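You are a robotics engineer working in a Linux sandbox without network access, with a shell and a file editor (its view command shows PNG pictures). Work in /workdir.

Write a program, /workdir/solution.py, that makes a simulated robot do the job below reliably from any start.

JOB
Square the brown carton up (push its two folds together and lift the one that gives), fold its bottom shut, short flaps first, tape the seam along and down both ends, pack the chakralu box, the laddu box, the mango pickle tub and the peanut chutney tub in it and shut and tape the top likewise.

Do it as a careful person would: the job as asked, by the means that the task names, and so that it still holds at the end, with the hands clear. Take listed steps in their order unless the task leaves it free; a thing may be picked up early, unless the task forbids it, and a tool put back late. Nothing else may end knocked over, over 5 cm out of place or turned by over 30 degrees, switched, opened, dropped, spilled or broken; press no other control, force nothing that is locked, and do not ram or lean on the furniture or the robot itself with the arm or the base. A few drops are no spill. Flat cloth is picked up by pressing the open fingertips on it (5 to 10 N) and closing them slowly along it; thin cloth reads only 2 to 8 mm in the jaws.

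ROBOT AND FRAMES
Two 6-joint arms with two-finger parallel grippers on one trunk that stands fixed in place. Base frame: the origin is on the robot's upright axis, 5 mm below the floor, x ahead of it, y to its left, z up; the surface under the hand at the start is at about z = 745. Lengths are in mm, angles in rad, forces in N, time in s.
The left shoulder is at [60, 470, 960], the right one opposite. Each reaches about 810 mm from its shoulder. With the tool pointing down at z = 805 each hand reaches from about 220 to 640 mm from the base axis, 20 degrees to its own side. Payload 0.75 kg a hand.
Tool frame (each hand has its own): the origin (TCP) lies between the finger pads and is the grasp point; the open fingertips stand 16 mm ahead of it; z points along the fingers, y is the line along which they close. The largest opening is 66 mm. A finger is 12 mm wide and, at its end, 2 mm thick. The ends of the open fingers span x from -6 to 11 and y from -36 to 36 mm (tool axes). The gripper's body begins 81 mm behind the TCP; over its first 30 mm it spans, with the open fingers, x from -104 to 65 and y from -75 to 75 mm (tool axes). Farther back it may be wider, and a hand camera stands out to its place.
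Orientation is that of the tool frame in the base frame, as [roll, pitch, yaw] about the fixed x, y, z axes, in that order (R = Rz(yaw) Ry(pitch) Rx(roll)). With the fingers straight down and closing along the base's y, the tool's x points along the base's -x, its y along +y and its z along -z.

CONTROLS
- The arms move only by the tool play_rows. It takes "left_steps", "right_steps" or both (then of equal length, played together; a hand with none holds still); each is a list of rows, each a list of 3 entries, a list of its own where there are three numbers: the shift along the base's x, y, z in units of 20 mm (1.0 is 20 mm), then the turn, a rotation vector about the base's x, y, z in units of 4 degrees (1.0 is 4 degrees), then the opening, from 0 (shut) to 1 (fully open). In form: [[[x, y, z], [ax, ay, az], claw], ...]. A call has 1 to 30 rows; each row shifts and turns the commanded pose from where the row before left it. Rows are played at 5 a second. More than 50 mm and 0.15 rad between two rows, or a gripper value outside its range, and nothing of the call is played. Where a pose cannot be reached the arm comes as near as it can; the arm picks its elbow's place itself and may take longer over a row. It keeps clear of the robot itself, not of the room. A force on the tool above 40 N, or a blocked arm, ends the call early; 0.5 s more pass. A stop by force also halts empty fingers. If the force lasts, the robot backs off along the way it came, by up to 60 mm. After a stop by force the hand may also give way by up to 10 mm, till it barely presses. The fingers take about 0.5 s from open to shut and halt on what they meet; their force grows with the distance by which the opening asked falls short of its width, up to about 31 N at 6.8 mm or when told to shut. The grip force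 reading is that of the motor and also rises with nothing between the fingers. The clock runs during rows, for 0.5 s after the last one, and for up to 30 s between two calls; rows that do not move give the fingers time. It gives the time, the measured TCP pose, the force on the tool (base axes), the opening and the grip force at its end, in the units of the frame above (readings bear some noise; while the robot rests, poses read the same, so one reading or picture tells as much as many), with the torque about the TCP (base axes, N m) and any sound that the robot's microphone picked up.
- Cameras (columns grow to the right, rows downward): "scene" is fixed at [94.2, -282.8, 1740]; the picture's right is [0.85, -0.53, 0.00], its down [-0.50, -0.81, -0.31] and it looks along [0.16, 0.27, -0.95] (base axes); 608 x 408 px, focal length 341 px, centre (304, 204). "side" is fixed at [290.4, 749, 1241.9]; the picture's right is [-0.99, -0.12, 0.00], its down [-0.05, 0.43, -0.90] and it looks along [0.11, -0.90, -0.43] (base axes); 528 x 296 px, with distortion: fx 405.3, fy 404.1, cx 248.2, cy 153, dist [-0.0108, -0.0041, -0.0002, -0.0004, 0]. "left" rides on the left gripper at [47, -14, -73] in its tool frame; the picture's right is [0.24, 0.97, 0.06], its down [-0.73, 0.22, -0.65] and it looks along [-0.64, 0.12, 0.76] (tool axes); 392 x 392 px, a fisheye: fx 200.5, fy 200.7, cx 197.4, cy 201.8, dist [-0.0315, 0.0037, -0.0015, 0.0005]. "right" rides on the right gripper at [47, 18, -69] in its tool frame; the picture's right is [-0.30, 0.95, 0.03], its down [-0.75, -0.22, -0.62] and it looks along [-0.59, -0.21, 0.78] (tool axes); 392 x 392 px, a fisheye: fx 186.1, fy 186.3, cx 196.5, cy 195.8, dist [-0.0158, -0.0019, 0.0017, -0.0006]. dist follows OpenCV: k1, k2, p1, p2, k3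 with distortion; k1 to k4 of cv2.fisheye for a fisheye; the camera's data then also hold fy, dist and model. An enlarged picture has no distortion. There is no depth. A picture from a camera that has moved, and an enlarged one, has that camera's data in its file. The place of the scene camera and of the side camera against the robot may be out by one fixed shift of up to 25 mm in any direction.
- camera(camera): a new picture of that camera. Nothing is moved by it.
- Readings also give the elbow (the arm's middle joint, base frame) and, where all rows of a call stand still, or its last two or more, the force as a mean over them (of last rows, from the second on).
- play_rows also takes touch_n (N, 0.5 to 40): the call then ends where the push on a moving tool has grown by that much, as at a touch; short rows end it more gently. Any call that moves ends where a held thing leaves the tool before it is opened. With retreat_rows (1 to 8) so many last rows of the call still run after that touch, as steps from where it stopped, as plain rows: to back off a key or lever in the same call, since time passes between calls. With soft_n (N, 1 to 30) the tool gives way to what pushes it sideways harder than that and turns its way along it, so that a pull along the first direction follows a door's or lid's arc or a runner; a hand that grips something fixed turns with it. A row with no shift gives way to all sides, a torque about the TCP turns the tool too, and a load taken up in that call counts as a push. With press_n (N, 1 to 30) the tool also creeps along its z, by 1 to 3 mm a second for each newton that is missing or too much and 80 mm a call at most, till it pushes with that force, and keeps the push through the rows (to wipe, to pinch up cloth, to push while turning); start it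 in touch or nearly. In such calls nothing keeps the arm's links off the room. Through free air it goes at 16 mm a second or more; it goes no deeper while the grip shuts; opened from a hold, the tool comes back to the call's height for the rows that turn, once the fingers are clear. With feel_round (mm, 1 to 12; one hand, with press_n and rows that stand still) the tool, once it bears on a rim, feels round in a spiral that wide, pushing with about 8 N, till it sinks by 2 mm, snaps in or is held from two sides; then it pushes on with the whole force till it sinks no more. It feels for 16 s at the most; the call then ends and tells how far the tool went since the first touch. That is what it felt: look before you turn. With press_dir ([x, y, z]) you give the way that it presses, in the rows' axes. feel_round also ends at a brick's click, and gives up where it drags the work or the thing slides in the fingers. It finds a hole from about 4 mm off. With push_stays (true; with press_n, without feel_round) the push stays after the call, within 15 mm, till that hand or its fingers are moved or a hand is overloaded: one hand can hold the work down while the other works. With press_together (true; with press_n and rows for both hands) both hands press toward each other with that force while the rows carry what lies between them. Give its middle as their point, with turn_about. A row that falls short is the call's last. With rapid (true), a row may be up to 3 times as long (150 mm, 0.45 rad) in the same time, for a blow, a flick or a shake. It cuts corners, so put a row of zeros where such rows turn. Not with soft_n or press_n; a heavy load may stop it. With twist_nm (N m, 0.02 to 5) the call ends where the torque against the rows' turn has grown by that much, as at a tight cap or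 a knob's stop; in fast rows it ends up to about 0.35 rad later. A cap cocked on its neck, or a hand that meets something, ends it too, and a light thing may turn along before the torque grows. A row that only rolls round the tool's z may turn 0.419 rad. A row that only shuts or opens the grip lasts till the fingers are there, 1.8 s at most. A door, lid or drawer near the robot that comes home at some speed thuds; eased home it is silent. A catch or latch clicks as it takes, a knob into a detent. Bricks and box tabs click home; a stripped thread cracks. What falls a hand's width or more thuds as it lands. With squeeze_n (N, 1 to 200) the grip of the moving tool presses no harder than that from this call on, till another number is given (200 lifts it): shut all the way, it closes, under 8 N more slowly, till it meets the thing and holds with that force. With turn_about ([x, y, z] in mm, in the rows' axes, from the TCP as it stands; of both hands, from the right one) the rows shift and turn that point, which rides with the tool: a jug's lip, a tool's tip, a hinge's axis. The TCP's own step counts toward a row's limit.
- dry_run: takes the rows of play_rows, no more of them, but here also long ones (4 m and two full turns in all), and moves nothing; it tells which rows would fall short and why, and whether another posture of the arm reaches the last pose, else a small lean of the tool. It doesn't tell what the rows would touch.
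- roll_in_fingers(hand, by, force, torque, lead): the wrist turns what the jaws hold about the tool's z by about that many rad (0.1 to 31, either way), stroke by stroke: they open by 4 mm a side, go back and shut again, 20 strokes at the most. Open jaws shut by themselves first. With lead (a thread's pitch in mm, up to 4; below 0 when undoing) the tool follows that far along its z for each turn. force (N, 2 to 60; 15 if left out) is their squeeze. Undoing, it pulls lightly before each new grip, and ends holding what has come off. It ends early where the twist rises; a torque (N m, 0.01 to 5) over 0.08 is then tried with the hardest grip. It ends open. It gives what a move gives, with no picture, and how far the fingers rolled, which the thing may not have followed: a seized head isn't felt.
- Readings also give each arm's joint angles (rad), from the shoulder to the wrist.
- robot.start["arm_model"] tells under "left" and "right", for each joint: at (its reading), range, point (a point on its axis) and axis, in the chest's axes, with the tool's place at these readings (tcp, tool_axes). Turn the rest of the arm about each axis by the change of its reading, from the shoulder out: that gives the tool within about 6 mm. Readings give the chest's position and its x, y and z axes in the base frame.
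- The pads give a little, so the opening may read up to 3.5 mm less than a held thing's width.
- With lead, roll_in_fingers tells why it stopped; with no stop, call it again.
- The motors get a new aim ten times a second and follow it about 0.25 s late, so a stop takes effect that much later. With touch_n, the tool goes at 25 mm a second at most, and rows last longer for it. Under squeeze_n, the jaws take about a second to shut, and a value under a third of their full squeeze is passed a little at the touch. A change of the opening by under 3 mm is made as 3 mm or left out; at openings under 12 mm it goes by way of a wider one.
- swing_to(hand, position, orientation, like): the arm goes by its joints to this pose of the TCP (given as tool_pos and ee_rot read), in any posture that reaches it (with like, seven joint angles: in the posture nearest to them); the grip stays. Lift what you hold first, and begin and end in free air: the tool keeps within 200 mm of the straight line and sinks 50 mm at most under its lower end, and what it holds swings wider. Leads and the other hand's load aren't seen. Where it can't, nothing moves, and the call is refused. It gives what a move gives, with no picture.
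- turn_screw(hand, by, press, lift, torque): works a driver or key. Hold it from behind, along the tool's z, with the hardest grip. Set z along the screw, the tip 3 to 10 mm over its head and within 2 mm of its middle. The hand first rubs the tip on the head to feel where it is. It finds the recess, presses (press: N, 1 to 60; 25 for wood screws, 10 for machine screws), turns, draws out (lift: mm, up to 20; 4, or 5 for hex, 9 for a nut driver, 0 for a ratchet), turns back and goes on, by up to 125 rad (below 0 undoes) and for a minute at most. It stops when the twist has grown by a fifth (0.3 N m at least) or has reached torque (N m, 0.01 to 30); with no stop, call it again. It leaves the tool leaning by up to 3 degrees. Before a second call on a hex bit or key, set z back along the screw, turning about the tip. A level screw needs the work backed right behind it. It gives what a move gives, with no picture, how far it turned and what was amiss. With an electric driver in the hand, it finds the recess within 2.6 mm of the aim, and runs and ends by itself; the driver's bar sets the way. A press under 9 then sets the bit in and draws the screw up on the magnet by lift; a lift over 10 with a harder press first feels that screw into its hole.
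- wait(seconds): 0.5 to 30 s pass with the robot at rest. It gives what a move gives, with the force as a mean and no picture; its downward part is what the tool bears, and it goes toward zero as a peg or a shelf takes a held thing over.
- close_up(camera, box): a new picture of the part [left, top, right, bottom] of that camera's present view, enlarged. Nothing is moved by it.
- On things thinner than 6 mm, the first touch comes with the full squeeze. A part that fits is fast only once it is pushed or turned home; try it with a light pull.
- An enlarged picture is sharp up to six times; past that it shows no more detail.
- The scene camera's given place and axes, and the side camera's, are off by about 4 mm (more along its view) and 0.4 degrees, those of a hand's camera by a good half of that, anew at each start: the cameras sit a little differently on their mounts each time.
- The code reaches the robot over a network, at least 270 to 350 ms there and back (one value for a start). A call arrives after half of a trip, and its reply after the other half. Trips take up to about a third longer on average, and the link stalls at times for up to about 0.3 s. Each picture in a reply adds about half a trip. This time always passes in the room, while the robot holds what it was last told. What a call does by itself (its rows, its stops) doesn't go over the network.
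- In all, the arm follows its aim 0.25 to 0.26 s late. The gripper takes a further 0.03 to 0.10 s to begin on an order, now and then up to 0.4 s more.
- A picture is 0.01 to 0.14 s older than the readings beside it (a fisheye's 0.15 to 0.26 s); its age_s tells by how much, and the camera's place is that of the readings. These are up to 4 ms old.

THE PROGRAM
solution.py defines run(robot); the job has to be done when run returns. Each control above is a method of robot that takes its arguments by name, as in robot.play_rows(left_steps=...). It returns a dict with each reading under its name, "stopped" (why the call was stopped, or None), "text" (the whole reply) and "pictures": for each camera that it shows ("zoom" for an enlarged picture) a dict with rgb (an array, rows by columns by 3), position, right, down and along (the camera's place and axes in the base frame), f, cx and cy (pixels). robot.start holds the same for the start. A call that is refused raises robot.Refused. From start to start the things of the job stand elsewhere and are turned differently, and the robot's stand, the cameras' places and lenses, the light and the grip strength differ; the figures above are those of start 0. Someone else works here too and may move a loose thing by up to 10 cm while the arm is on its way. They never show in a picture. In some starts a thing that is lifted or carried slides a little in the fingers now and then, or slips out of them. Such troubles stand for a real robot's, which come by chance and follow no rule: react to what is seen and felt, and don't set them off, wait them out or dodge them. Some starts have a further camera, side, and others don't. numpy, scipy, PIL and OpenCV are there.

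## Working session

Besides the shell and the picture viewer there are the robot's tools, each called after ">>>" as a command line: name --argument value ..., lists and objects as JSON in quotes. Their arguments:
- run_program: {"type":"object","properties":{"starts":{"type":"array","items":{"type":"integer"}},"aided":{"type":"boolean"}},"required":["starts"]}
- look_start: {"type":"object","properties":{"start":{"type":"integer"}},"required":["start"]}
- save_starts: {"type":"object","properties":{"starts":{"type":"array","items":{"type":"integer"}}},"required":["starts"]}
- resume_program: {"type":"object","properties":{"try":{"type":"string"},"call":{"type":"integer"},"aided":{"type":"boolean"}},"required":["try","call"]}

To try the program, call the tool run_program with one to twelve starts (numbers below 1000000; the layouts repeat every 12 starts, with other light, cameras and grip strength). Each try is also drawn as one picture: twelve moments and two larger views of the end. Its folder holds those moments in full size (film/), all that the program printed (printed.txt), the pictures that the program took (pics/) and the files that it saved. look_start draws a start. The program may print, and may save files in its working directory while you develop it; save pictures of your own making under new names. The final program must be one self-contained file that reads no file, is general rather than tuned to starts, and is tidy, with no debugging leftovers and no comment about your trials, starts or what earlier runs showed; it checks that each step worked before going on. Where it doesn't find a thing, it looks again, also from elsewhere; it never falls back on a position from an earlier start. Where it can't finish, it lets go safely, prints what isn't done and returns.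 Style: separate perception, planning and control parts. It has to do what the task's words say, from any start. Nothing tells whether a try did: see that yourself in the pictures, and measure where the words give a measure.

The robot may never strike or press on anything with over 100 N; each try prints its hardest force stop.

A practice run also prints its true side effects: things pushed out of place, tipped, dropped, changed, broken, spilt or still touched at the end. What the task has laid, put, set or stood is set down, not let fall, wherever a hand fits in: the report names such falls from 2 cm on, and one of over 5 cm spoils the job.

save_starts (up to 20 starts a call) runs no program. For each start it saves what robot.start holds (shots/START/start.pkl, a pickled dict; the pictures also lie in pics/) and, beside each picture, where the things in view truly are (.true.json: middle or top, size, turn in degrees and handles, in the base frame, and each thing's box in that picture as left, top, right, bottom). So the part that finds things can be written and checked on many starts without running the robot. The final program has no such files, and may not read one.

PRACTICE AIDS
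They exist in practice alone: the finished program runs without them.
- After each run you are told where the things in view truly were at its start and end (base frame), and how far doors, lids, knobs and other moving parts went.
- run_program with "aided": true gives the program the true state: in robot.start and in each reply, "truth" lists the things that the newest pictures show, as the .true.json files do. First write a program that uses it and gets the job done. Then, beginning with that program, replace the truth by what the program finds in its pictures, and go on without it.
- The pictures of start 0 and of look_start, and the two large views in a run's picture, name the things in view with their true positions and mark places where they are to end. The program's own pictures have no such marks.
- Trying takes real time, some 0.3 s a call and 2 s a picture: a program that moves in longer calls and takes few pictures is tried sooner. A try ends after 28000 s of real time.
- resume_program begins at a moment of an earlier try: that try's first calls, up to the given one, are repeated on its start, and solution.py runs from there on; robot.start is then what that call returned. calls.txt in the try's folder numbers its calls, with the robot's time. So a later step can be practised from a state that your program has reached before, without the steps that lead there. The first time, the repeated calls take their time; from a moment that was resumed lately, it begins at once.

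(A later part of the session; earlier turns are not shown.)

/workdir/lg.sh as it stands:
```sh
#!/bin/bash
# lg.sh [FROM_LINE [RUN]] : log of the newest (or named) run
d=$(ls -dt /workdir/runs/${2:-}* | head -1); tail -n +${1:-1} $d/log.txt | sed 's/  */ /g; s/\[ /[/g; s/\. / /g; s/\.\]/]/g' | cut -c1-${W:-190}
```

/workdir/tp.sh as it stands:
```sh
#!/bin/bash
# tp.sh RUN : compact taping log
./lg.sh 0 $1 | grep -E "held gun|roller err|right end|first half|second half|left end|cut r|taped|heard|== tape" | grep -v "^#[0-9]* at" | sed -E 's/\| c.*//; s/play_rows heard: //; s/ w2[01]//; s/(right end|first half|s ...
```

```bash
cd /workdir && cat s/b_models.py | head -175; cat s/d_eyes.py
```

```text
# ======================================================================== models

LENGTH, WIDTH, CARD, FLAP, SLOT = 220.0, 150.0, 3.6, 76.0, 3.0
LONG_HINGE, SHORT_HINGE = 50.5, 46.5
END, SIDE = LENGTH / 2 + CARD, WIDTH / 2 + CARD
NEAR, RIGHT, FAR, LEFT = range(4)
OPENING, TABLE = 66.0, 745.0


class Pose(Frame):
    """A place of a tool with the opening of its jaws, from 0 to 1. Its push is a point of the tool and a force that acts there."""
    TIP = vec(2.5, 0, 16)

    def __init__(self, origin, axes, grip):
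        super().__init__(origin, axes)
        self.grip, self.push = grip, None


class Thing(Frame):
    """Something on the table. Its shape is the part that has its colour; its grain is the size of that part's details.
    A search has to try turns of it in steps, over its period."""
    colour, grain, step, period, spread = None, 5.0, 5, 360, (6, 6, 4)

    def shape(self):
        raise NotImplementedError

    def solid(self):
        return self.shape()

    def rested(self, table):
        return self.moved(UP * (table - self.solid().lowest()))

    def rim(self):
        """Points along its edges."""
        solid = self.solid()
        return solid.at(solid.marks(20))

    def turnings(self, span):
        count = round(min(span, self.period / 2) / self.step)
        return [self.moved(0, k * self.step) for k in range(-count, count + 1)]

    def varied(self, values):
        """The thing as a fit may change it, by as many values as its spread has."""
        return self.moved((*values[:2], 0), values[2])


class Carton(Thing):
    """Four walls with a flap at each end of each. Its x runs along the long walls, its z towards flaps[0].
    The skew is the angle between the walls; a flap's angle is 0 in line with its wall and 90 when shut."""
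    colour, grain, step, period, spread = 'brown', 6.0, 4, 180, (8, 8, 3, 1.5)
    FLAT = 2.0

    def __init__(self, origin, axes, skew):
        super().__init__(origin, axes)
        self.skew, self.flaps = skew, np.zeros((2, 4))

    def shape(self):
        a, b = LENGTH * X, WIDTH * vec(cos(self.skew), sin(self.skew), 0)
        walls, flaps = [], ([], [])
        for k, (middle, edge) in enumerate(((-b, a), (a, b), (b, -a), (-a, -b))):
            size, hinge = (WIDTH, SHORT_HINGE) if k % 2 else (LENGTH, LONG_HINGE)
            along = edge / size
            out = vec(along[1], -along[0], 0)
            middle = (middle + out * CARD) / 2
            walls.append((middle, np.array([along, UP, out]).T, (size / 2, hinge, CARD / 2)))
            for end, up in enumerate((UP, -UP)):
                s, c = sin(self.flaps[end, k]), cos(self.flaps[end, k])
                axes = np.array([along, up * c - out * s, up * s + out * c]).T
                flaps[end].append((middle + hinge * up + axes[:, 1] * FLAP / 2, axes, (size / 2 - SLOT, FLAP / 2, CARD / 2)))
        return Boxes(flaps[0] + walls + flaps[1]).placed(self)

    @property
    def roll(self):
        """The turn about its length: 0 with flaps[0] on top, 90 with them towards the robot."""
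        return round(math.degrees(math.atan2(self.axes[2, 1], self.axes[2, 2])))

    def varied(self, values):
        return super().varied(values).but(skew=self.skew + values[3] * (self.skew > self.FLAT)).rested(self.solid().lowest())

    def encloses(self, thing):
        return isinstance(thing, Good) and not self.roll and (np.abs(self.local(thing.origin)[:2]) < (END, SIDE)).all()

    def flipped(self):
        """The same carton, told from its other end."""
        return self.but(axes=self.axes @ rot(X, 180), skew=180 - self.skew, flaps=self.flaps[::-1][:, [FAR, RIGHT, NEAR, LEFT]])

    def folded(self, which, angles):
        flaps = self.flaps.copy()
        flaps[0, which] = angles
        return self.but(flaps=flaps)


class Good(Thing):
    """A box, whose x runs along its length, or a tub, which is known by its coloured lid."""
    MASS, WEIGHT, SQUEEZE = vec(0, 0, 0), 1.2, 10
    step, spread = 9, (5, 5, 5, 0.02)

    def __init__(self, colour, size):
        super().__init__(np.zeros(3), np.eye(3))
        self.colour, self.size, self.is_tub = colour, vec(*size), size[0] == size[1]
        self.grain, self.period = (3.0, 0) if self.is_tub else (4.0, 180)

    @property
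    def thickness(self):
        return self.size[1]

    def shape(self):
        if self.is_tub:
            return Boxes(cylinder(UP * (self.size[2] / 2 - 5), self.size[0] / 2, 5)).placed(self)
        return self.solid()

    def solid(self):
        half = self.size / 2
        return Boxes(cylinder(np.zeros(3), half[0], half[2], 4) if self.is_tub else block(np.zeros(3), half)).placed(self)

    def balls(self):
        return np.array([(*self.point(X * end * (self.size[0] - self.size[1]) / 2), 34) for end in (-1, 1)])

    def varied(self, values):
        x, y, turn, growth = values
        return self.moved((x, y, growth * self.size[2] / 2), 0 if self.is_tub else turn).but(size=self.size * (1 + growth))


GOODS = {'chakralu box': Good('red', (86, 55.5, 38.5)), 'laddu box': Good('blue', (81, 53, 36.5)),
         'mango pickle tub': Good('green', (54.5, 54.5, 39)), 'peanut chutney tub': Good('yellow', (54.5, 54.5, 39))}
LOOSE = ['tape gun', *GOODS]


class Gun(Thing):
    """The tape gun. Its x points to its nose, its z up as it lies."""
    colour, thickness = 'warm', 21.0
    ROLLER, ROLL, MASS = vec(141.5, -50.5, 2), vec(36, 10, 1), vec(20, 0, -3)
    ROLLER_RADIUS, WEIGHT, SQUEEZE = 12.0, 2.5, 200
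    HANDLE, TAPE = block((-88, -17, 0), (64, 9.8, 14)), block((109, -14, 1), (55, 0.5, 24), -62.4)

    def shape(self):
        tape = self.TAPE if abs(self.axes[2, 2]) < 0.5 else []  # seen edge-on while the gun lies
        return Boxes(self.HANDLE + tape + cylinder(self.ROLL, 53.6, 25, 12)).placed(self)

    def solid(self):
        return Boxes(self.HANDLE + cylinder(self.ROLL, 54, 29, 4) + block((118, -36, 0), (42, 18, 29), -32)).placed(self)

    def balls(self):
        handle = [(x, -17, 0, 19) for x in (-140, -115, -90, -65, -40)]
        roll = [(*(self.ROLL + rot(UP, a) @ X * 28), 33) for a in range(0, 360, 60)]
        nose = [(x, y, z, r) for x, y, r in ((141.5, -50.5, 13), (122, -38, 16), (100, -26, 20)) for z in (-16, 0, 16)]
        balls = np.array(handle + roll + nose)
        return np.column_stack([self.point(balls[:, :3]), balls[:, 3]])

    def rested(self, table):
        rims = (self.ROLLER, self.ROLLER_RADIUS, 29), (self.ROLL, 54, 26)
        feet = [(x + r * cos(a), y + r * sin(a), -z) for (x, y, _), r, z in rims for a in range(0, 360, 20)]
        return self.moved(UP * (table - self.point(feet)[:, 2].min()))


class Leaflet(Thing):
    """The leaflet that leans behind the work. Its origin is the middle of its lower edge."""
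    colour, grain, step, period = 'white', 7.0, 3, 54

    def shape(self):
        axes = rot(X, 57)
        return Boxes([(axes @ vec(0, 148.5, 1), axes, (210, 148.5, 1))]).placed(self)


class Arm:
    """The kinematics of one arm, whose joints and base may stand a little off what is read."""
    UPPER, CRANK, FORE, HAND, STRENGTH = 305.9, 0.1965, 300.0, 200.0, 10.7
    LOW = vec(-3.054, -1.815, 0.035, -3.054, -1.832, -3.054)
    HIGH = vec(3.054, 1.221, 3.106, 3.054, 2.199, 3.054)

    def __init__(self, side, offsets=(0,) * 6, shift=(0, 0, 0), tilt=(0, 0)):
        self.side, self.offsets = side, np.radians(offsets)
        self.shoulder, self.base = vec(60, 470 * side, 959.8) + shift, from_rotvec(np.radians([*tilt, 0]))
        self.signs = vec(-side, 1, 1, -side, 1, -side)

class Eyes:
    """Takes pictures, and keeps the room's things where these show them."""
    TILES = [vec(x, y, TABLE) for x in (330, 640) for y in (-400, 0, 400)]

    def __init__(self, robot, room):
        self.robot, self.room, self.offsets = robot, room, np.zeros(6)
        views = {camera: View(picture) for camera, picture in robot.start['pictures'].items() if camera != 'side'}
        table = np.array([(x, y, TABLE) for x in range(320, 640, 15) for y in range(-500, 450, 15)])
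        self.scene, self.greys = views['scene'], {camera: view.grey(table) for camera, view in views.items()}

    def arms(self, laden=True):
        return np.vstack([hand.arm.balls(hand.joints, hand.width, hand.held.balls() + (0, 0, 0, 14) if laden and hand.held else ())[0]
                          for hand in self.room.hands])

    def overhead(self, points, margin):
        """An enlarged view of the scene camera that takes in the points and so many mm round them."""
        scene = nudged(self.scene, self.offsets)
        pixels, margins = scene.project(points), margin * scene.focal / scene.local(points)[:, 2:]
        low = np.clip((pixels - margins).min(0), 0, scene.size - 40)
        box = np.r_[low, np.clip((pixels + margins).max(0), low + 40, scene.size)].round().astype(int).tolist()
        view = View(self.robot.close_up(camera='scene', box=box)['pictures']['zoom'], self.greys['scene'])
        return nudged(view, self.offsets).but(balls=self.arms())

    def around(self, things, margin=20):
        return self.overhead(np.vstack([thing.rim() for thing in things]), margin)

    def from_hand(self, hand):
        view, camera = View(self.robot.camera(camera=hand.name)['pictures'][hand.name], self.greys[hand.name]), hand.calibration.camera(hand.joints)
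        return view.but(origin=camera.origin, axes=camera.axes, balls=self.arms())

    def screened(self, view, name):
        return view.but(screens=list(self.room.solids(name, 'table').values()))

    def locate(self, name, tries, reach, span, sure=0.55):
        """Seeks a thing so far from, and so much turned against, the guess of each (view, guess).
        Tells whether it was found, with so large a share of its outline."""
        best, surest = None, sure
        for view, guess in tries:
            view = self.screened(view, name)
            guess = search(view, guess.turnings(span), reach)
            values, ((found, sought),) = fit(lambda values: (guess.varied(values), [view]), guess.spread)
            if found / (sought + 10) > surest:
                best, surest = guess.varied(values), found / (sought + 10)
        if best:
            self.room.things[name] = best
        return best is not None

    def find(self, name, *guesses):
        """Looks for a thing where it is guessed to be, then farther round."""
        for reach, span in ((40, 12), (150, 180)):
            view = self.around(guesses, reach + 15)
            if self.locate(name, [(view, guess) for guess in guesses], reach, span):
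                return True
        return False

    def scan(self, name, guesses, tiles):
        """Looks for a thing in each (middle, view) of the tiles."""
        tries = [(view, guess.moved((middle - guess.origin) * (1, 1, 0))) for middle, view in tiles for guess in guesses]
        return self.locate(name, tries, 260, 180)

    def tiles(self):
        return [(middle, self.overhead(middle[None], 300)) for middle in self.TILES]

    def moved_things(self):
        """The names of the things that no longer seem to be where they were."""
        things = {name: thing for name, thing in self.room.things.items() if not isinstance(thing, Leaflet)}
        view, names = self.around(things.values()), []
        for name, thing in things.items():
            edges = self.screened(view, name).edges(thing, thing.shape().marks(thing.grain), 2)
            if len(edges.marks) < 0.6 * (edges.sought - 12):
                names.append(name)
        return names

    def flap_angles(self, *flaps):
        """For each of these flaps of the carton, the angle at which its free edges show best."""
        carton, angles = self.room.things['carton'], range(-12, 101, 2)
        view = self.around([carton], 40)
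        light = np.log(cv2.GaussianBlur(view.rgb.sum(-1), (0, 0), 0.7) + 0.15)
        rough = np.clip(cv2.morphologyEx(light, cv2.MORPH_GRADIENT, np.ones((3, 3))) / 0.3, 0, 1)

        def shows(flap, angle):
            marks = [(flap, 0, u, 1, 0) for u in np.linspace(-1, 1, 31)] + [(flap, 1, u, r, 0) for u in (-1, 1) for r in np.linspace(-0.4, 0.9, 6)]
            shape = carton.folded(flap, angle).shape()
            points = shape.at(np.array(marks))
            seen = view.sees(points) & (shape.hit(view.origin, points - view.origin) > 0.991)
            return view.sample(rough, view.project(points)[None])[0, seen].sum() / (seen.sum() + 6)

        return [max(angles, key=lambda angle: shows(flap, angle)) for flap in flaps]

    def taped(self, view, places):
        """Whether the view shows tape at all these places of the carton's middle line: it is less blue than the card beside it."""
        points = self.room.things['carton'].point(np.array(places) + np.multiply.outer((-10, 10, -45, 45), Y)[:, None])
        colours = view.sample(cv2.blur(view.rgb, (5, 5)), view.project(points)) + 1e-3
        blueness = colours[..., 2] / colours[..., 0]
        seen = view.sees(points.reshape(-1, 3)).reshape(4, -1)
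        if seen[:2].any(0).mean() < 0.6 or not seen[2:].any():
            raise Failed('the tape could not be seen')
        return bool((blueness[:2][seen[:2]] < 0.75 * np.median(blueness[2:][seen[2:]])).all())

    def held_gun(self, hand):
        """The gun as it now sits in the fingers, told in the tool's frame."""
        tool, gun = hand.tool, hand.held
        view = self.around([tool.outer(gun)], 40).but(balls=self.arms(laden=False))
        for pivot in (0, 12, -12, 24, -24, 36, -36, 48, -48):
            def seated(values):
                return nudged(BASE, values + (0, 0, 0, 0, pivot, 0)).outer(gun)

            values, ((found, sought),) = fit(lambda values: (tool.outer(seated(values)), [view]), (1.5, 1, 1.5, 0.2, 8, 0.5), (24, 12, 6, 3))
            if found > 0.33 * sought:
                return seated(values)
        raise Failed('the tape gun was not seen in the fingers')
```

```bash
cd /workdir && cat s/e_room.py; cat s/z_dev.py; cat tt.py
```

```text
# ====================================================================== planning

class Way:
    """A stroke as one hand is to make it: named phases of poses that are told in a frame, and the joints' path through them."""

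    def __init__(self, hand, frame, phases):
        self.hand, self.frame, self.phases = hand, frame, phases
        self.path, self.swept, self.gap, self.ease, self.blockers = None, None, 12.0, 0.0, set()

    def poses(self, *phases):
        return [self.frame.outer(pose) for phase in phases or self.phases for pose in self.phases.get(phase, ())]

    def hemmed(self, gaps):
        """Takes note of the least gap to each thing. A loose thing that is in the way can be set aside."""
        self.blockers |= {name for name in LOOSE if gaps.get(name, 99) < 3}
        self.gap = min([self.gap] + [gap for name, gap in gaps.items() if name not in self.blockers])

    @property
    def lifts(self):
        return self.poses('lift')[-1].origin[2] > self.poses('reach')[0].origin[2] + 10

    @property
    def possible(self):
        return self.gap > 0 and self.ease > 0

    @property
    def merit(self):
        return min(self.gap, 60 * self.ease) + 0.3 * (self.gap + 30 * self.ease) - 7 * len(self.blockers) - 50 * (not self.possible)


class Room:
    """What the arms have to keep clear of, and ways round it."""
    MARGIN = 14.0
    STAND = Boxes(block((0, 0, 740), (188, 700, 95)) + block((60, 470, 900), (60, 60, 100)) + block((60, -470, 900), (60, 60, 100)))
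    SWEEP = vec(600, 600, 450, 200, 220, 120)

    def __init__(self, hands):
        self.hands, self.things = hands, {}
        self.table = TABLE + 65  # keeps the arms above the things till these and the table have been found
        self.random = np.random.default_rng(0)

    def solids(self, *without):
        solids = {'stand': self.STAND, 'table': Boxes(block((500, 0, self.table - 300), (900, 1400, 300)))}
        solids.update((name, thing.solid()) for name, thing in self.things.items())
        return {name: solid for name, solid in solids.items() if name not in without}

    @staticmethod
    def gaps(balls, solids):
        """Each solid's distance from a set of balls, or from each of many sets."""
        return {name: (solid.distance(balls[..., :3]) - balls[..., 3]).min(-1) for name, solid in solids.items()}

    def gauge(self, hand):
        """A function that tells for postures of the arm how far it is from each thing and from the other arm."""
        solids, other = self.solids(), self.hands[hand is self.hands[0]].balls()[0]

        def gaps(postures):
            balls = hand.balls(postures)
            squares = (balls[..., :3] ** 2).sum(-1, keepdims=True) + (other[:, :3] ** 2).sum(-1) - 2 * balls[..., :3] @ other[:, :3].T
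            columns = [(np.sqrt(np.abs(squares)) - other[:, 3] - balls[..., 3:]).min((1, 2)) - 8, *self.gaps(balls, solids).values()]
            if hand.held:
                columns.append(self.MARGIN + 40 * hand.arm.reserve(postures, hand.held))
            if isinstance(hand.held, Gun):  # it would pivot in the fingers if the tool did not stay level
                columns.append(40 - 100 * np.abs(hand.arm.links(postures)[5][:, 2, 2]))
            return np.column_stack(columns)

        return gaps

    @staticmethod
    def paths(hand, poses):
        """Each run of the joints that takes the tool straight from pose to pose, with the jaws' openings along it."""
        stops = poses[:1] + [stop for a, b in zip(poses, poses[1:]) for stop in a.towards(b, a.strides(b, 20, 6))]
        for first in hand.arm.postures(stops[0]):
            path = [first]
            for stop in stops:
                q = hand.solve(stop, path[-1])
                if q is None or np.abs(q - path[-1]).max() > 0.45 or abs(q[4]) < 0.12:
                    break
                path.append(q)
            else:
                yield np.array(path[1:]), np.array([stop.grip for stop in stops])

    def choose(self, hand, frame, stroke, *choices, touching=('carton',), takes=None, sweeps=np.zeros((0, 4))):
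        """The best way to make a stroke. Each of the choices lists values for one of its arguments, the preferred ones first.
        The stroke may touch some things, take one of them along, or move one through the balls that it sweeps."""
        best, best_score = None, -np.inf
        solids, others = self.solids(), self.solids('table', *touching)
        for picks in sorted(itertools.product(*map(enumerate, choices)), key=lambda picks: sum(k for k, _ in picks)):
            cost = 0.4 * sum(k for k, _ in picks)
            if best_score > 15 - cost:
                break
            phases = stroke(*(value for _, value in picks))
            for path, grips in self.paths(hand, Way(hand, frame, phases).poses()):
                way, balls = Way(hand, frame, phases), hand.arm.balls(path, hand.width if hand.held else grips[0] * OPENING)
                held = way.poses('reach')[0].inner(takes) if takes else hand.held
                cargo = hand.arm.carried(path[grips == 0], held.balls()) if held else [sweeps]
                way.path, way.swept = path, np.vstack([*balls, *cargo])
                reserve = hand.arm.reserve(path[grips == 0], held) if takes and way.lifts else hand.arm.reserve(path, hand.held)
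                way.ease = min(0.35, hand.arm.margin(path), np.abs(path[:, 4]).min(), path[:, 2].min() - 0.6, 0.1 + reserve.min() / 3)
                way.hemmed(self.gaps(way.swept, others))
                way.hemmed(self.gaps(balls[0], solids))
                way.hemmed({} if 'table' in touching else self.gaps(np.vstack(balls), {'table': solids['table']}))
                score = way.merit - cost - 0.3 * np.abs(path[0] - hand.aim).sum()
                if score > best_score:
                    best, best_score = way, score
        if best is None or not best.possible:
            raise Failed(f'the {hand.name} hand has no room or reach for {stroke.__name__.replace("_", " ")}')
        return best

    def route(self, hand, goal):
        """The corners of a free way through the joints' space, from the present aim to the goal."""
        gaps, ends = self.gauge(hand), np.array([hand.aim, goal])
        tight = gaps(ends)[:, None] - 1.0

        def free(a, b):
            postures = np.linspace(a, b, 2 + int(np.linalg.norm((b - a) * self.SWEEP) / 15))
            away = np.linalg.norm((postures - ends[:, None]) * self.SWEEP, axis=2, keepdims=True)
            needed = np.minimum((tight + 0.1 * away).min(0), self.MARGIN)
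            return all((gaps(postures[k::4]) >= needed[k::4]).all() for k in range(min(4, len(postures))))

        def grow(tree, target):
            branch = min(tree, key=lambda branch: np.linalg.norm((branch[-1] - target) * self.SWEEP))
            share = next((share for share in (1.0, 0.4, 0.15) if free(branch[-1], branch[-1] + (target - branch[-1]) * share)), 0)
            if share:
                tree.append(branch + [branch[-1] + (target - branch[-1]) * share])
            return share == 1.0

        def shortened(path):
            corners = path[:1]
            while len(path) > 1:
                path = path[next((k for k in range(len(path) - 1, 1, -1) if free(path[0], path[k])), 1):]
                corners.append(path[0])
            return corners

        if free(*ends):
            return [goal]
        widening = np.minimum(1 + np.arange(150) / 25, 2.5)[:, None, None]
        low = np.maximum(ends.min(0) - widening * vec(0.5, 0.8, 0.6, 0.5, 0.6, 0.4), np.r_[-2.0, -0.9, 0.5, Arm.LOW[3:] + 0.12])
        high = np.minimum(ends.max(0) + widening * vec(0.3, 0.1, 0.6, 0.5, 0.6, 0.4), np.r_[2.0, 1.1, 2.6, Arm.HIGH[3:] - 0.12])
        trees, batches = [[[end]] for end in ends], self.random.uniform(low, high, (150, 40, 6))
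        for target in (posture for batch in batches for posture in batch[gaps(batch).min(1) > self.MARGIN]):
            if all([grow(tree, target) for tree in trees]):
                path = shortened(trees[0][-1] + trees[1][-1][-2::-1])
                for _ in range(2):
                    path = shortened([a + (b - a) * k / 4 for a, b in zip(path, path[1:]) for k in range(4)] + path[-1:])[::-1]
                return path[1:]
        raise Failed(f'there is no free way for the {hand.name} arm')

    def escape(self, hand):
        """Postures along the best straight way out, for a hand that has stopped near or on something."""
        gaps, tool, ways = self.gauge(hand), hand.goal, []
        for direction in (-tool.axes[:, 2], UP, UP - tool.axes[:, 2], X, -X, Y, -Y):
            stops = (hand.solve(tool.moved(unit(direction) * distance), hand.aim) for distance in range(10, 200, 10))
            path = [hand.aim, *itertools.takewhile(lambda q: q is not None, stops)]
            short = np.maximum(self.MARGIN - gaps(np.array(path)).min(1), 0)
            ways.append((short[:short.argmin()].sum() + 20 * short.min(), path[:short.argmin() + 1]))
        return min(ways, key=lambda way: way[0])[1]

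    def viewpoints(self, hand, target, count, azimuths=range(0, 360, 45), slopes=(50, 75), distances=(240, 310)):
        """Postures, as unlike as may be, from which the hand's camera looks at the target."""
        found = []
        for azimuth, slope, distance, roll in itertools.product(azimuths, slopes, distances, range(0, 360, 40)):
            sight = rot(UP, azimuth) @ vec(cos(slope), 0, -sin(slope))
            camera = Frame(target - sight * distance, tool_axes(sight, UP) @ rot(UP, roll))
            found += [q for q in hand.arm.postures(camera.outer(hand.calibration.mount.inner(BASE)))
                      if hand.arm.margin(q) > 0.25 and abs(q[4]) > 0.35 and abs(q[3]) < 1.9 and q[2] > 0.8]
        found = np.reshape(found, (-1, 6))
        found = found[self.gauge(hand)(found).min(1) > 25]
        picked = sorted(found, key=lambda q: np.abs(q - hand.aim).sum())[:1]
        while 0 < len(picked) < min(count, len(found)):
            picked.append(found[np.linalg.norm((found[:, None] - picked) * vec(2, 2, 2, 1, 1, 0.6), axis=2).min(1).argmax()])
        tour = picked[:1]
        while len(picked) > 1:
            tour.append(picked.pop(1 + np.abs(np.array(picked[1:]) - tour[-1]).sum(1).argmin()))
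        return tour
import pickle as _pk, io as _io, time as _time, traceback as _tb, base64 as _b64, types as _ty
np.set_printoptions(precision=1, suppress=True, linewidth=200)
_LOG = open('log.txt', 'w'); STATE = None; STOP = None; D = {}
def log(*a):
    print('#%d' % D['spy'].n, *a, file=_LOG); _LOG.flush()
PANELS = [f'{s} bottom flap' for s in ('front', 'right', 'back', 'left')] + ['brown carton', 'right wall', 'back wall', 'left wall'] + [f'{s} top flap' for s in ('front', 'right', 'back', 'left')]
class Spy:
    def __init__(self, robot):
        self._r = robot; self.start = robot.start; self.Refused = robot.Refused; self.n = 0; self.T = {}; self.last = robot.start
        self.f = open('calls.pkl', 'wb'); self.dump('start', {}, robot.start)
    def dump(self, name, kw, r):
        d = {k: v for k, v in r.items() if k != 'pictures'}
        d['pictures'] = {c: {a: b for a, b in p.items() if a != 'rgb'} for c, p in r.get('pictures', {}).items()}
        _pk.dump((self.n, name, kw, d), self.f); self.f.flush()
        if r.get('truth'): self.T = {t['name'].replace('brown carton ', ''): t for t in r['truth']}
        if 't' in r: self.last = r
    def __getattr__(self, name):
        fn = getattr(self._r, name)
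        def call(**kw):
            self.n += 1
            try: r = fn(**kw)
            except self.Refused as e: log('REFUSED', name, e); raise
            self.dump(name, kw, r)
            extra = [l for l in r['text'].split('\n') if not l.startswith(('left_', 'right_', 'chest', 't:', 'taken', 'stops so far')) and 'joints allow' not in l and 'of its own' not in l]
            if extra: log(name, ' | '.join(extra))
            return r
        return call
def true_thing(name, like):
    T = D['spy'].T
    if name == 'carton':
        S = ('front', 'right', 'back', 'left'); sk = [T[k]['now'] for k in ('left wall', 'right wall') if k in T] + [180 - T[k]['now'] for k in ('back wall',) if k in T]
        k = [i for i, n in enumerate(PANELS) if n in T]
        if not sk or len(k) < 4: return None
        c = Carton((0, 0, 0), np.eye(3), sk[0]); c.flaps = np.array([[T.get(f'{s} {e} flap', {}).get('now', -1) for s in S] for e in ('bottom', 'top')], float)
        P = c.shape().centres[k]; Q = np.array([T[PANELS[i]]['centre'] for i in k], float)
        F = Rotation.align_vectors(Q - Q.mean(0), P - P.mean(0))[0].as_matrix(); c = c.but(origin=Q.mean(0) - F @ P.mean(0), axes=F)
        t = c if F[:, 2] @ like.axes[:, 2] > -0.3 else c.flipped()
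    else:
        t = T.get(name.replace('tape gun', 'red tape gun'))
        if t is None: return None
        t = Frame(t['centre'], rot(UP, t['yaw'])).but(tilt=t.get('tilt', 0))
    return t.moved(*D.get('conv', (0, 0)))
def tell(name, c):
    t = true_thing(name, c); out = [name.split()[0], c.origin, '%.1f' % c.yaw]
    if name == 'carton': out += ['roll', c.roll, 'skew %.0f' % c.skew]
    if t is not None:
        out += ['| err', c.origin - t.origin, '%.1f' % wrap(c.yaw - t.yaw, c.period or 1e-9)]
        out += ['roll', t.roll, 'tip %.0f' % math.degrees(math.asin(t.axes[2, 0])), 'skew %.0f' % t.skew, t.flaps.round().astype(int).tolist()] if name == 'carton' else ['tilt', t.tilt]
    return out
def hook(cls, name):
    def deco(fn):
        old = getattr(cls, name); new = lambda *a, **k: fn(old, *a, **k); new.__name__ = name; setattr(cls, name, new)
    return deco
_fit = fit
def fit(*a, **k):
    r = _fit(*a, **k); D.setdefault('fits', []).append(r[1].sum(0).tolist()); D['x'] = r[0]; return r
@hook(Eyes, 'locate')
def _(old, e, name, tries, reach, span, **k):
    D['fits'] = []; ok = old(e, name, tries, reach, span, **k); best = max(D['fits'], key=lambda f: f[0] / (f[1] + 10), default=None)
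    log('  see', *(tell(name, e.room.things[name]) if ok else [name, 'NOT FOUND']), best, 'r%d' % reach); return ok
for _n in ('flap_angles', 'moved_things', 'taped'):
    @hook(Eyes, _n)
    def _(old, e, *a):
        r = old(e, *a)
        if r != []: log('  ', old.__name__, r)
        return r
def true_gun(guess):
    g = D['spy'].T['red tape gun']; gc = np.array(g['centre']); h = np.array(g['handles'][0])
    def res(x):
        A = from_rotvec(x) @ guess
        cands = [math.degrees(math.atan2(A[1, k], A[0, k])) for k in (0, 1)]
        yaw = min(((c - g['yaw'] + 90) % 180 - 90 for c in cands), key=abs) if abs(A[2, 0]) > 0.7 else (cands[0] - g['yaw'] + 90) % 180 - 90
        return np.r_[gc + A @ vec(-93.7, -17.7, 0) - h, 0.02 * yaw, np.degrees(np.arccos(A[2, 2])) - g.get('tilt', 0), 3 * x]
    return Gun(gc, from_rotvec(least_squares(res, np.zeros(3)).x) @ guess).moved(*D.get('conv', (0, 0)))
@hook(Eyes, 'held_gun')
def _(old, e, hand):
    D['fits'] = []
    try: r = old(e, hand)
    finally: log('  held gun', D['x'], D['fits'])
    g = hand.tool.outer(r)
    if 'red tape gun' in D['spy'].T: log('    roller err', (g.point(Gun.ROLLER) - true_gun(g.axes).point(Gun.ROLLER)) @ e.room.things['carton'].axes)
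    return r
@hook(Way, 'hemmed')
def _(old, w, g):
    old(w, g); w.why = getattr(w, 'why', {}) | {k.split()[0]: round(float(x)) for k, x in g.items() if x < 8}
@hook(Worker, 'approach')
def _(old, job, plan):
    ways = old(job, plan); log(' at', list(ways[0].phases)[1:4], *['%s %s %.2f' % (w.hand.name[0], w.why or '', w.ease) for w in ways]); return ways
@hook(Rig, 'perform')
def _(old, rig, ways, phase, *a):
    try: old(rig, ways, phase, *a)
    finally:
        out = []
        for w in ways:
            h = w.hand
            if phase not in w.phases: continue
            out += [h.name[0], (h.tool.origin - w.poses(phase)[-1].origin) @ w.frame.axes, 'F%.0f w%.0f' % (np.linalg.norm(D['spy'].last[h.name + '_ft_force']), h.width)]
            if isinstance(h.held, Gun) and 'cut' in w.phases and 'red tape gun' in D['spy'].T: out += ['roller', w.frame.local(true_gun(h.tool.outer(h.held).axes).point(Gun.ROLLER))]
        c = rig.room.things.get('carton'); t = c and true_thing('carton', c)
        if t is not None and 'reach' not in ways[0].phases: out += ['| c', t.origin.round(), '%.0f' % t.yaw, t.roll, 'tip %.0f' % math.degrees(math.asin(t.axes[2, 0])), 'sk %.0f' % t.skew, t.flaps[0].round().astype(int).tolist()]
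        log('    ', phase, *out)
@hook(Rig, 'feel')
def _(old, rig, steps):
    a = {h: h.tool.origin for h in steps}; old(rig, steps)
    log('     feel', *['%s %s F%.0f' % (h.name[0], h.tool.origin - a[h], np.linalg.norm(D['spy'].last[h.name + '_ft_force'])) for h in steps])
class _P(_pk.Pickler):
    def persistent_id(self, o):
        if isinstance(o, Spy): return 'robot'
        if isinstance(o, (type, _ty.FunctionType)) and globals().get(o.__name__) is o: return o.__name__
class _U(_pk.Unpickler):
    def persistent_load(self, k): return D['spy'] if k == 'robot' else globals()[k]
class Enough(Exception): pass
_print = print
def print(*a, **k):
    if k: return _print(*a, **k)
    log('!!', *a)
    if not a[0].startswith('Trying'): _print(a[0][:45])
@hook(Job, 'attempt')
def _(old, job, title, *a):
    n = D['spy'].n; log('==', title, 't', D['spy'].last.get('t'), 'wall %.0f cpu %.0f' % (_time.time() - D['t0'], _time.process_time()))
    with open('state_%d.pkl' % n, 'wb') as f: _P(f).dump((job, n, D.get('conv')))
    if STOP and STOP in title: raise Enough()
    ok = old(job, title, *a)
    if 'calibrate' in title and ok:
        log('  ', D['fits'][-1], D['x'][4:], 'table %.1f' % job.room.table); t = true_thing('carton', job.carton)
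        if t is not None: D['conv'] = job.carton.origin - t.origin, job.carton.yaw - t.yaw; log('  conv', *D['conv'])
    return ok
@hook(Job, 'recover')
def _(old, job):
    if STOP == 'fail': raise Enough()
    old(job)
def run(robot):
    D['spy'] = spy = Spy(robot); D['t0'] = _time.time()
    if STATE:
        job, spy.n, conv = _U(_io.BytesIO(_b64.b64decode(STATE))).load()
        if conv is not None: D['conv'] = conv
    else: job = Job(spy)
    try: job.do()
    except Enough: pass
    except Exception: log(_tb.format_exc()); raise
    log('== end t', spy.last.get('t'), 'wall %.0f' % (_time.time() - D['t0']))
# tt.py RUN A B : per call, roller in the true carton's frame: by the readings (nominal grip) and truly
from st import *
import nl
src=open('s/z_dev.py').read(); D={}
exec(src[src.index('def true_thing'):src.index('def tell')]); exec(src[src.index('def true_gun'):src.index("@hook(Eyes, 'held_gun')")])
run=R(sys.argv[1]); a,b=int(sys.argv[2]),int(sys.argv[3]); job=state(run,a)[0]; h=job.right; C=calls(run); off=C[0][0] if C[0][0] else C[1][0]-1
class S: pass
D['spy']=S(); held=GUN_GRASP.inner(Gun(BASE.origin,BASE.axes)); first=None; c=job.carton
for n,name,kw,r in C:
    if not a<=n<=b or 'right_tool_pos' not in r: continue
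    h.read(r); S.T={t['name'].replace('brown carton ',''):t for t in r['truth']}; c=true_thing('carton',job.carton) or c
    g=h.tool.outer(held); t=true_gun(g.axes)
    if first is None: held=h.tool.inner(t); g=t; first=1
    print(n,len(kw.get('right_steps',[])),c.local(g.point(Gun.ROLLER)),c.local(t.point(Gun.ROLLER)),'axle',(t.axes[:,2]@c.axes*57.3)[[0,2]].round(),'pitch %.0f'%math.degrees(math.atan2(-t.axes[2,0],t.axes[:,0]@c.axes[:,0])),'inhand',np.degrees(rotvec(t.axes@g.axes.T)@h.tool.axes).round(),'c',c.origin[:2].round(),round(c.yaw),r.get('heard') or '')
```

```bash
cd /workdir && for s in 36 37 38 39 42 43 45 46 47 40; do echo "=== $s"; ./tp.sh 088_start$s | cut -c1-420; done
```

```text
=== 36
#283 == tape the bottom t 713.3 wall 521 cpu 25;
#323  [2.7 -0.7 -2.2 -0.3 -2.8 -0.1] ;roller err [2.3 0.4 -1.4];rr;right end F11 w22 [124 -2.8 44.1] ;rrr;first half F9 w22 [46.2 0 62.1] ;rrr;rrr;second half F12 w22 [-129.1 -8.7 49.9] ;rr;left end F5 w22 [-130.5 -20.1 -5.5] ;snap;#338 cut F11 w22 [-168 -11.3 136.2] ;taped True;taped True;taped True;#637 == tape the top t 1721.0 wall 1303 cpu 37;
#664  [2.2 -0.2 -1.6 0.4 -1.1 -0.4] ;roller err [3 0 -3.5];r;rr;right end F14 w22 [124.9 -11.4 39.6] ;rrr;first half F10 w22 [45.9 0.4 62.5] ;rrr;rrr;second half F9 w22 [-125.9 -9.8 50.8] ;rrsnap, r;left end F9 w22 [-130.3 -18.8 -7.5] ;snap;#680 cut F14 w23 [-172.3 -10.7 137.7] ;taped True;taped True;taped True;#712 !! The carton is packed and taped.;
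=== 37
#322 == tape the bottom t 825.2 wall 567 cpu 24;
#382  [2.5 -0 -1.4 -0.5 -2.3 -0.4] ;roller err [-3.5 3.1 -0.4];rrr;right end F11 w22 [126.6 1 39.9] ;rrr;first half F9 w22 [45.5 6.9 62.9] ;rrr;rrr;second half F11 w22 [-123.9 -9.4 47.8] ;left end F6 w23 [-125.4 -16.7 -2.3] ;snap;#397 cut F11 w23 [-169.4 -14.3 139.7] ;taped True;taped False;
#449  [3.7 0.3 -1.5 -0.4 -3.8 -0.3] ;roller err [-3.4 4.1 0.4];rr;right end F8 w22 [126.8 -7.1 39.9] ;rrrr;first half F10 w22 [46.6 1.4 62.7] ;rrr;rrr;second half F12 w22 [-124.9 -5.3 49.1] ;r;left end F5 w23 [-126.8 -14 -4.4] ;snap;#464 cut F11 w23 [-170.1 -12.2 140.1] ;taped True;taped False;
#518  [1.8 -0 -0.7 -0.4 -3.5 -0.4] ;roller err [-3.5 1.8 -0.2];rr;right end F11 w22 [127.4 -3.9 39.2] ;rrr;first half F10 w22 [46.9 -0 62.7] ;rrr;rrr;second half F11 w22 [-124.3 -4.1 50.1] ;r;left end F6 w23 [-125.3 -13.3 -7 ] ;snap;#533 cut F10 w23 [-172.3 -9.5 140.2] ;taped True;taped False;
#605  [4.8 -0.1 -0.7 -0.7 -9.1 -0.1] ;roller err [-3 -0.6 -0.9];rrr;right end F6 w23 [126.7 0 37.3] ;rr;first half F10 w22 [49.6 11.1 63.7] ;rrr;rrr;second half F13 w22 [-123.9 -5.8 47.9] ;r;left end F6 w23 [-124.7 -3.3 -6.5] ;snap;#620 cut F9 w23 [-170.4 0 137 ] ;taped True;taped True;taped True;#912 == tape the top t 2615.7 wall 2008 cpu 66;
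#940  [4.4 -0.2 -3.5 -0.6 -5 -0.2] ;roller err [-2.2 0.1 -0.6];rrr;right end F6 [128.6 -1.7 37.3] ;rrr;first half F11 [48 0.6 63 ] ;rrrr;rr;second half F9 [-123 -9.2 49.1] ;rsnap, r;left end F9 w22 [-125.5 -13.7 -6.2] ;snap;#955 cut F15 [-163.7 -2.8 136.5] ;taped True;taped True;taped True;#1006 !! The carton is packed and taped.;
=== 38
#300 == tape the bottom t 728.9 wall 532 cpu 23;
#358  [2.1 0.1 -3.2 -0.2 -4.1 -0.2] ;roller err [-1.4 -4.9 -0.2];rrr;right end F8 w22 [124.4 0.4 40.3] ;r;rrr;first half F12 [46 2.8 63.7] ;rrr;rrr;second half F14 [-128.3 -9.4 44.9] ;r;left end F6 w22 [-127.2 -12.1 -6 ] ;snap;#373 cut F10 [-155 -3.4 135 ] ;taped True;taped True;taped True;#683 == tape the top t 1794.3 wall 1375 cpu 53;
#707  [4.3 0 -2.9 -0.2 -2.3 -0.6] ;roller err [-0.8 -3.8 -1.5];rrr;right end F11 w22 [126.8 -6.4 37.2] ;rrr;first half F13 w22 [44.9 4.7 64.1] ;rrr;rrr;second half F11 w22 [-126.9 -6.3 50.7] ;r;left end F7 w22 [-126.2 -11.5 -5.8] ;snap;#722 cut F17 w22 [-171.4 -5.6 140.2] ;taped True;taped True;taped True;#770 !! The carton is packed and taped.;
=== 39
#290 == tape the bottom t 727.4 wall 530 cpu 24;
#348  [1.9 0.9 0.5 -0.5 -2.4 0.5] ;roller err [-0.7 -1.2 -0 ];rr;right end F12 w22 [126.6 -4.4 32.8] ;r;rrrr;first half F11 w22 [47.5 1.1 63.9] ;rrr;rrr;second half F11 w22 [-124.4 -7.3 49.2] ;left end F3 w23 [-127 -20.3 -5.5] ;snap;#363 cut F11 w23 [-162.5 -0.9 139.6] ;taped True;taped False;
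#414  [2 0.4 0.8 -0.5 -2.3 -0.1] ;roller err [0.2 -1 -0.5];rrr;right end F12 w22 [125.7 -3.8 37.6] ;rrrr;first half F9 w22 [44.9 0.1 64.1] ;rrr;rrr;second half F9 w22 [-125 -8.9 49.2] ;left end F6 w23 [-128.8 -23.1 -6.2] ;snap;#429 cut F11 w23 [-165.7 -3.1 138.8] ;taped True;taped False;
#480  [1.3 0.5 -0 -0.4 -1.6 -0.1] ;roller err [-1.5 1.4 0.3];rrr;right end F15 w22 [127.4 -13.8 35.8] ;rrr;first half F11 w22 [46.9 1 64 ] ;rrr;rrr;second half F10 w22 [-127.9 -8.2 50.6] ;left end F6 w22 [-127.9 -18 -7 ] ;snap;#495 cut F11 w22 [-168.5 -7.4 138.1] ;taped True;taped False;
#547  [2.2 0.4 -0.3 -0.6 -2.5 0.1] ;roller err [-0.4 -3.1 -0.1];rrr;right end F11 w22 [126.4 -16.7 37 ] ;rrrr;first half F10 w22 [47.2 -0.4 64 ] ;rrr;rrr;second half F11 w22 [-126.5 -9.5 48.5] ;left end F4 w22 [-126.7 -16.6 -6.1] ;snap;#562 cut F11 [-159.1 -0.7 138.4] ;taped True;taped False;
#615  [2 0.6 0.6 -0.4 -2.4 -0 ] ;roller err [-0.7 0.6 1 ];rrr;right end F12 w22 [125.6 -4.4 39.4] ;rrr;first half F10 w22 [46.3 0.3 64.1] ;rrr;rrr;second half F11 w22 [-126.9 -8.1 50.5] ;left end F5 w23 [-129.4 -25.3 -5.3] ;snap;#630 cut F10 w23 [-163.7 -1.3 139.6] ;taped True;taped False;
=== 42
#311 == tape the bottom t 782.6 wall 550 cpu 24;
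#350  [2.7 -0.3 0.5 -0.7 -3.3 -0.2] ;roller err [0.1 -2.8 -0.9];r;r;right end F9 w22 [124 -1.3 43.8] ;rrr;first half F8 w22 [41.4 1.7 62.3] ;rrr;rr;second half F13 w22 [-125.1 -7.2 50.8] ;r;left end F5 w22 [-128.9 -18.8 0 ] ;snap;#366 cut F11 w22 [-166.4 -13.1 140.6] ;taped True;taped False;
#420  [3.3 0.3 2.4 -0.5 -1.6 0.1] ;roller err [-0.6 -3 -0.7];r;r;right end F13 w22 [124.1 0.7 46.2] ;rrr;first half F9 w22 [44.2 1.5 61.9] ;rrr;rr;second half F12 w22 [-125 -8 52] ;r;left end F5 w22 [-129.9 -19.6 -0.1] ;snap;#436 cut F10 w22 [-169.5 -13.7 140.8] ;taped True;taped False;
#490  [5.7 0.1 3.2 -0.9 -0.3 0.2] ;roller err [0.1 -1.7 0.6];rr;right end F14 w22 [124 0.7 44.8] ;r;rr;first half F10 w22 [43.2 0.1 62 ] ;rrr;rr;second half F11 w22 [-124.6 -10.4 50.9] ;r;left end F5 w23 [-129.4 -21.3 -1.2] ;snap;#505 cut F12 w22 [-166.7 -15 139.9] ;taped True;taped False;
#560  [3.1 0.8 6.2 -0.6 -0 0.4] ;roller err [-1.3 -3.1 0.8];rr;right end F15 w22 [123.9 -2 43.8] ;rrr;first half F11 w22 [45.9 -1.9 61.7] ;rrr;rrr;second half F12 w22 [-122.2 -11.5 53.5] ;r;left end F3 w22 [-130.9 -31.4 3.1] ;snap;#575 cut F11 w22 [-164.4 -20.9 143.8] ;taped True;taped False;
#630  [3.4 0.4 3 -0.5 0.1 0.4] ;roller err [-1.4 -6.5 2.2];r;r;right end F12 w22 [123 -1.5 51.5] ;rrr;first half F9 w22 [44.6 0.3 61.9] ;rrr;rrr;second half F10 w22 [-125.7 -5.6 52.7] ;r;left end F5 w22 [-128.9 -23.3 2 ] ;snap;#646 cut F11 w22 [-168.7 -16.8 142 ] ;taped True;taped False;
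=== 43
#286 == tape the bottom t 739.6 wall 524 cpu 26;
#324  [3.8 -0.6 1.4 -0.7 -5.5 -0.3] ;roller err [1.4 0.2 0.1];rr;right end F9 w23 [124.7 -4.6 23 ] ;snap, r;first half F11 w22 [45.2 13.7 62.2] ;#330 !! Trying to tape the bottom: no tape was heard to come off the roll.;snap;
#369  [2 -0 0.4 -0.4 -3.8 -0.3] ;roller err [-0.2 0.1 1.7];rr;right end F9 w23 [125.5 -8.4 24.3] ;rrr;first half F10 w22 [45.6 7.4 61.9] ;rrr;rrr;second half F14 w22 [-128.4 -11.9 47.5] ;left end F4 w24 [-129.5 -7.5 -13.6] ;snap;#384 cut F11 w23 [-175.4 7.3 131 ] ;taped True;taped False;
#433  [2.9 -0.2 -2.2 -0.1 -4.4 -0.1] ;roller err [-3 -2.4 7.3];rrr;right end F9 w22 [124.8 4.1 33.4] ;rrrr;first half F10 [45.2 0.5 62 ] ;rrr;rr;second half F14 [-128.4 -11.5 48.5] ;left end F5 w22 [-128.9 -12.5 -8.3] ;snap;#448 cut F10 [-164.8 1.4 132.2] ;taped True;taped False;
#501  [4 -0 -4.1 0.1 -3.9 0.1] ;
=== 45
#285 == tape the bottom t 734.5 wall 518 cpu 25;
#342  [2.1 0.1 -4 -0.6 -6.5 0.6] ;roller err [0.3 5.1 3.9];rr;right end F7 [125.2 -16.5 27.6] ;rrrr;first half F10 [48.3 -6.9 62.1] ;rrr;rrr;second half F8 [-123.6 -15.8 53.2] ;r;left end F5 w22 [-128.2 -22.9 -7.7] ;snap;#357 cut F11 w22 [-168.9 -4.3 136 ] ;taped True;taped False;
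=== 46
#283 == tape the bottom t 727.6 wall 510 cpu 22;
#342  [4 -0.6 -2 -1 -1.1 0.5] ;roller err [-5.7 -7.7 0.9];rr;right end F13 [126.5 10.8 52.4] ;rrr;first half F9 [53.3 9 64.4] ;rrr;rrr;second half F9 [-118.6 3.2 57.4] ;rr;left end F8 [-124.1 2.2 3 ] ;snap;#357 cut F11 [-154.5 6.7 142 ] ;taped True;taped True;taped True;#650 == tape the top t 1796.5 wall 1329 cpu 38;
#711  [4.8 -0.4 -1.6 -0.6 -2.9 0.6] ;roller err [-5.5 -9.4 -1.4];rr;right end F10 w22 [129.2 3.9 43.9] ;rrr;first half F10 w22 [51.7 5.2 63.9] ;rrr;rr;second half F10 w22 [-121.4 -2.6 54.2] ;r;left end F9 w22 [-123.7 -6.3 -6.5] ;snap;#726 cut F14 w22 [-162.9 -0.9 138 ] ;taped True;taped False;
#805  [5 0.1 -1.9 0 -3.3 0.5] ;roller err [-5.9 -8.5 1.1];rsnap, rsnap, rr;right end F7 w22 [128.4 6.1 46.1] ;rrr;first half F11 w22 [52.1 6.2 63.7] ;rrr;rrr;second half F10 w22 [-119.4 -0.1 55.8] ;r;left end F8 w22 [-123.9 -13.1 -4.9] ;snap;#820 cut F14 w22 [-162.3 6.7 139.6] ;taped True;taped False;
#896  [5.6 0.2 -1.9 -0.1 -2.2 0.6] ;roller err [-5.7 -8.9 -0.3];rsnap, rsnap, rr;right end F12 w22 [128.3 6.1 41.3] ;rrr;first half F11 w22 [52.1 6.1 63.7] ;rrr;rrr;second half F9 w22 [-117.1 -0.7 56.6] ;rsnap, r;left end F9 w22 [-122.6 -2.7 -6 ] ;snap;#911 cut F14 w22 [-162.7 8.8 138.8] ;taped True;taped True;taped True;#963 !! The carton is packed and taped.;
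=== 47
#276 == tape the bottom t 713.4 wall 516 cpu 25;
#336  [4.7 0.3 -3.1 -0.1 -19.7 0.1] ;roller err [1.6 4.8 -1.8];
#394  [7.5 0.2 -3.1 -0.1 -23.7 0.3] ;roller err [0.1 4.9 0.6];
#456  [5.6 0.4 -0.1 -0.8 -8.2 0.4] ;roller err [0.1 4.5 1 ];rr;right end F7 w23 [123.5 -4.6 28.7] ;snap, r;first half F9 w22 [46.9 6.3 63.3] ;#462 !! Trying to tape the bottom: no tape was heard to come off the roll.;snap;
#503  [4.1 -0.4 -1 -0.8 -6.9 -0.2] ;roller err [2.1 3.6 -2.6];rr;right end F7 w23 [124.5 -10.4 29.1] ;first half F11 w22 [40.6 12.3 64.1] ;#509 !! Trying to tape the bottom: no tape was heard to come off the roll.;snap;
#554  [2.7 -0.1 -1.4 -0 -4.1 0.1] ;roller err [2 4.1 -2.5];rr;right end F6 w23 [125.2 -23.7 26.2] ;first half F11 w22 [43.2 15.2 63.9] ;#560 !! Trying to tape the bottom: no tape was heard to come off the roll.;snap;
=== 40
#275 == tape the bottom t 713.2 wall 525 cpu 23;
```

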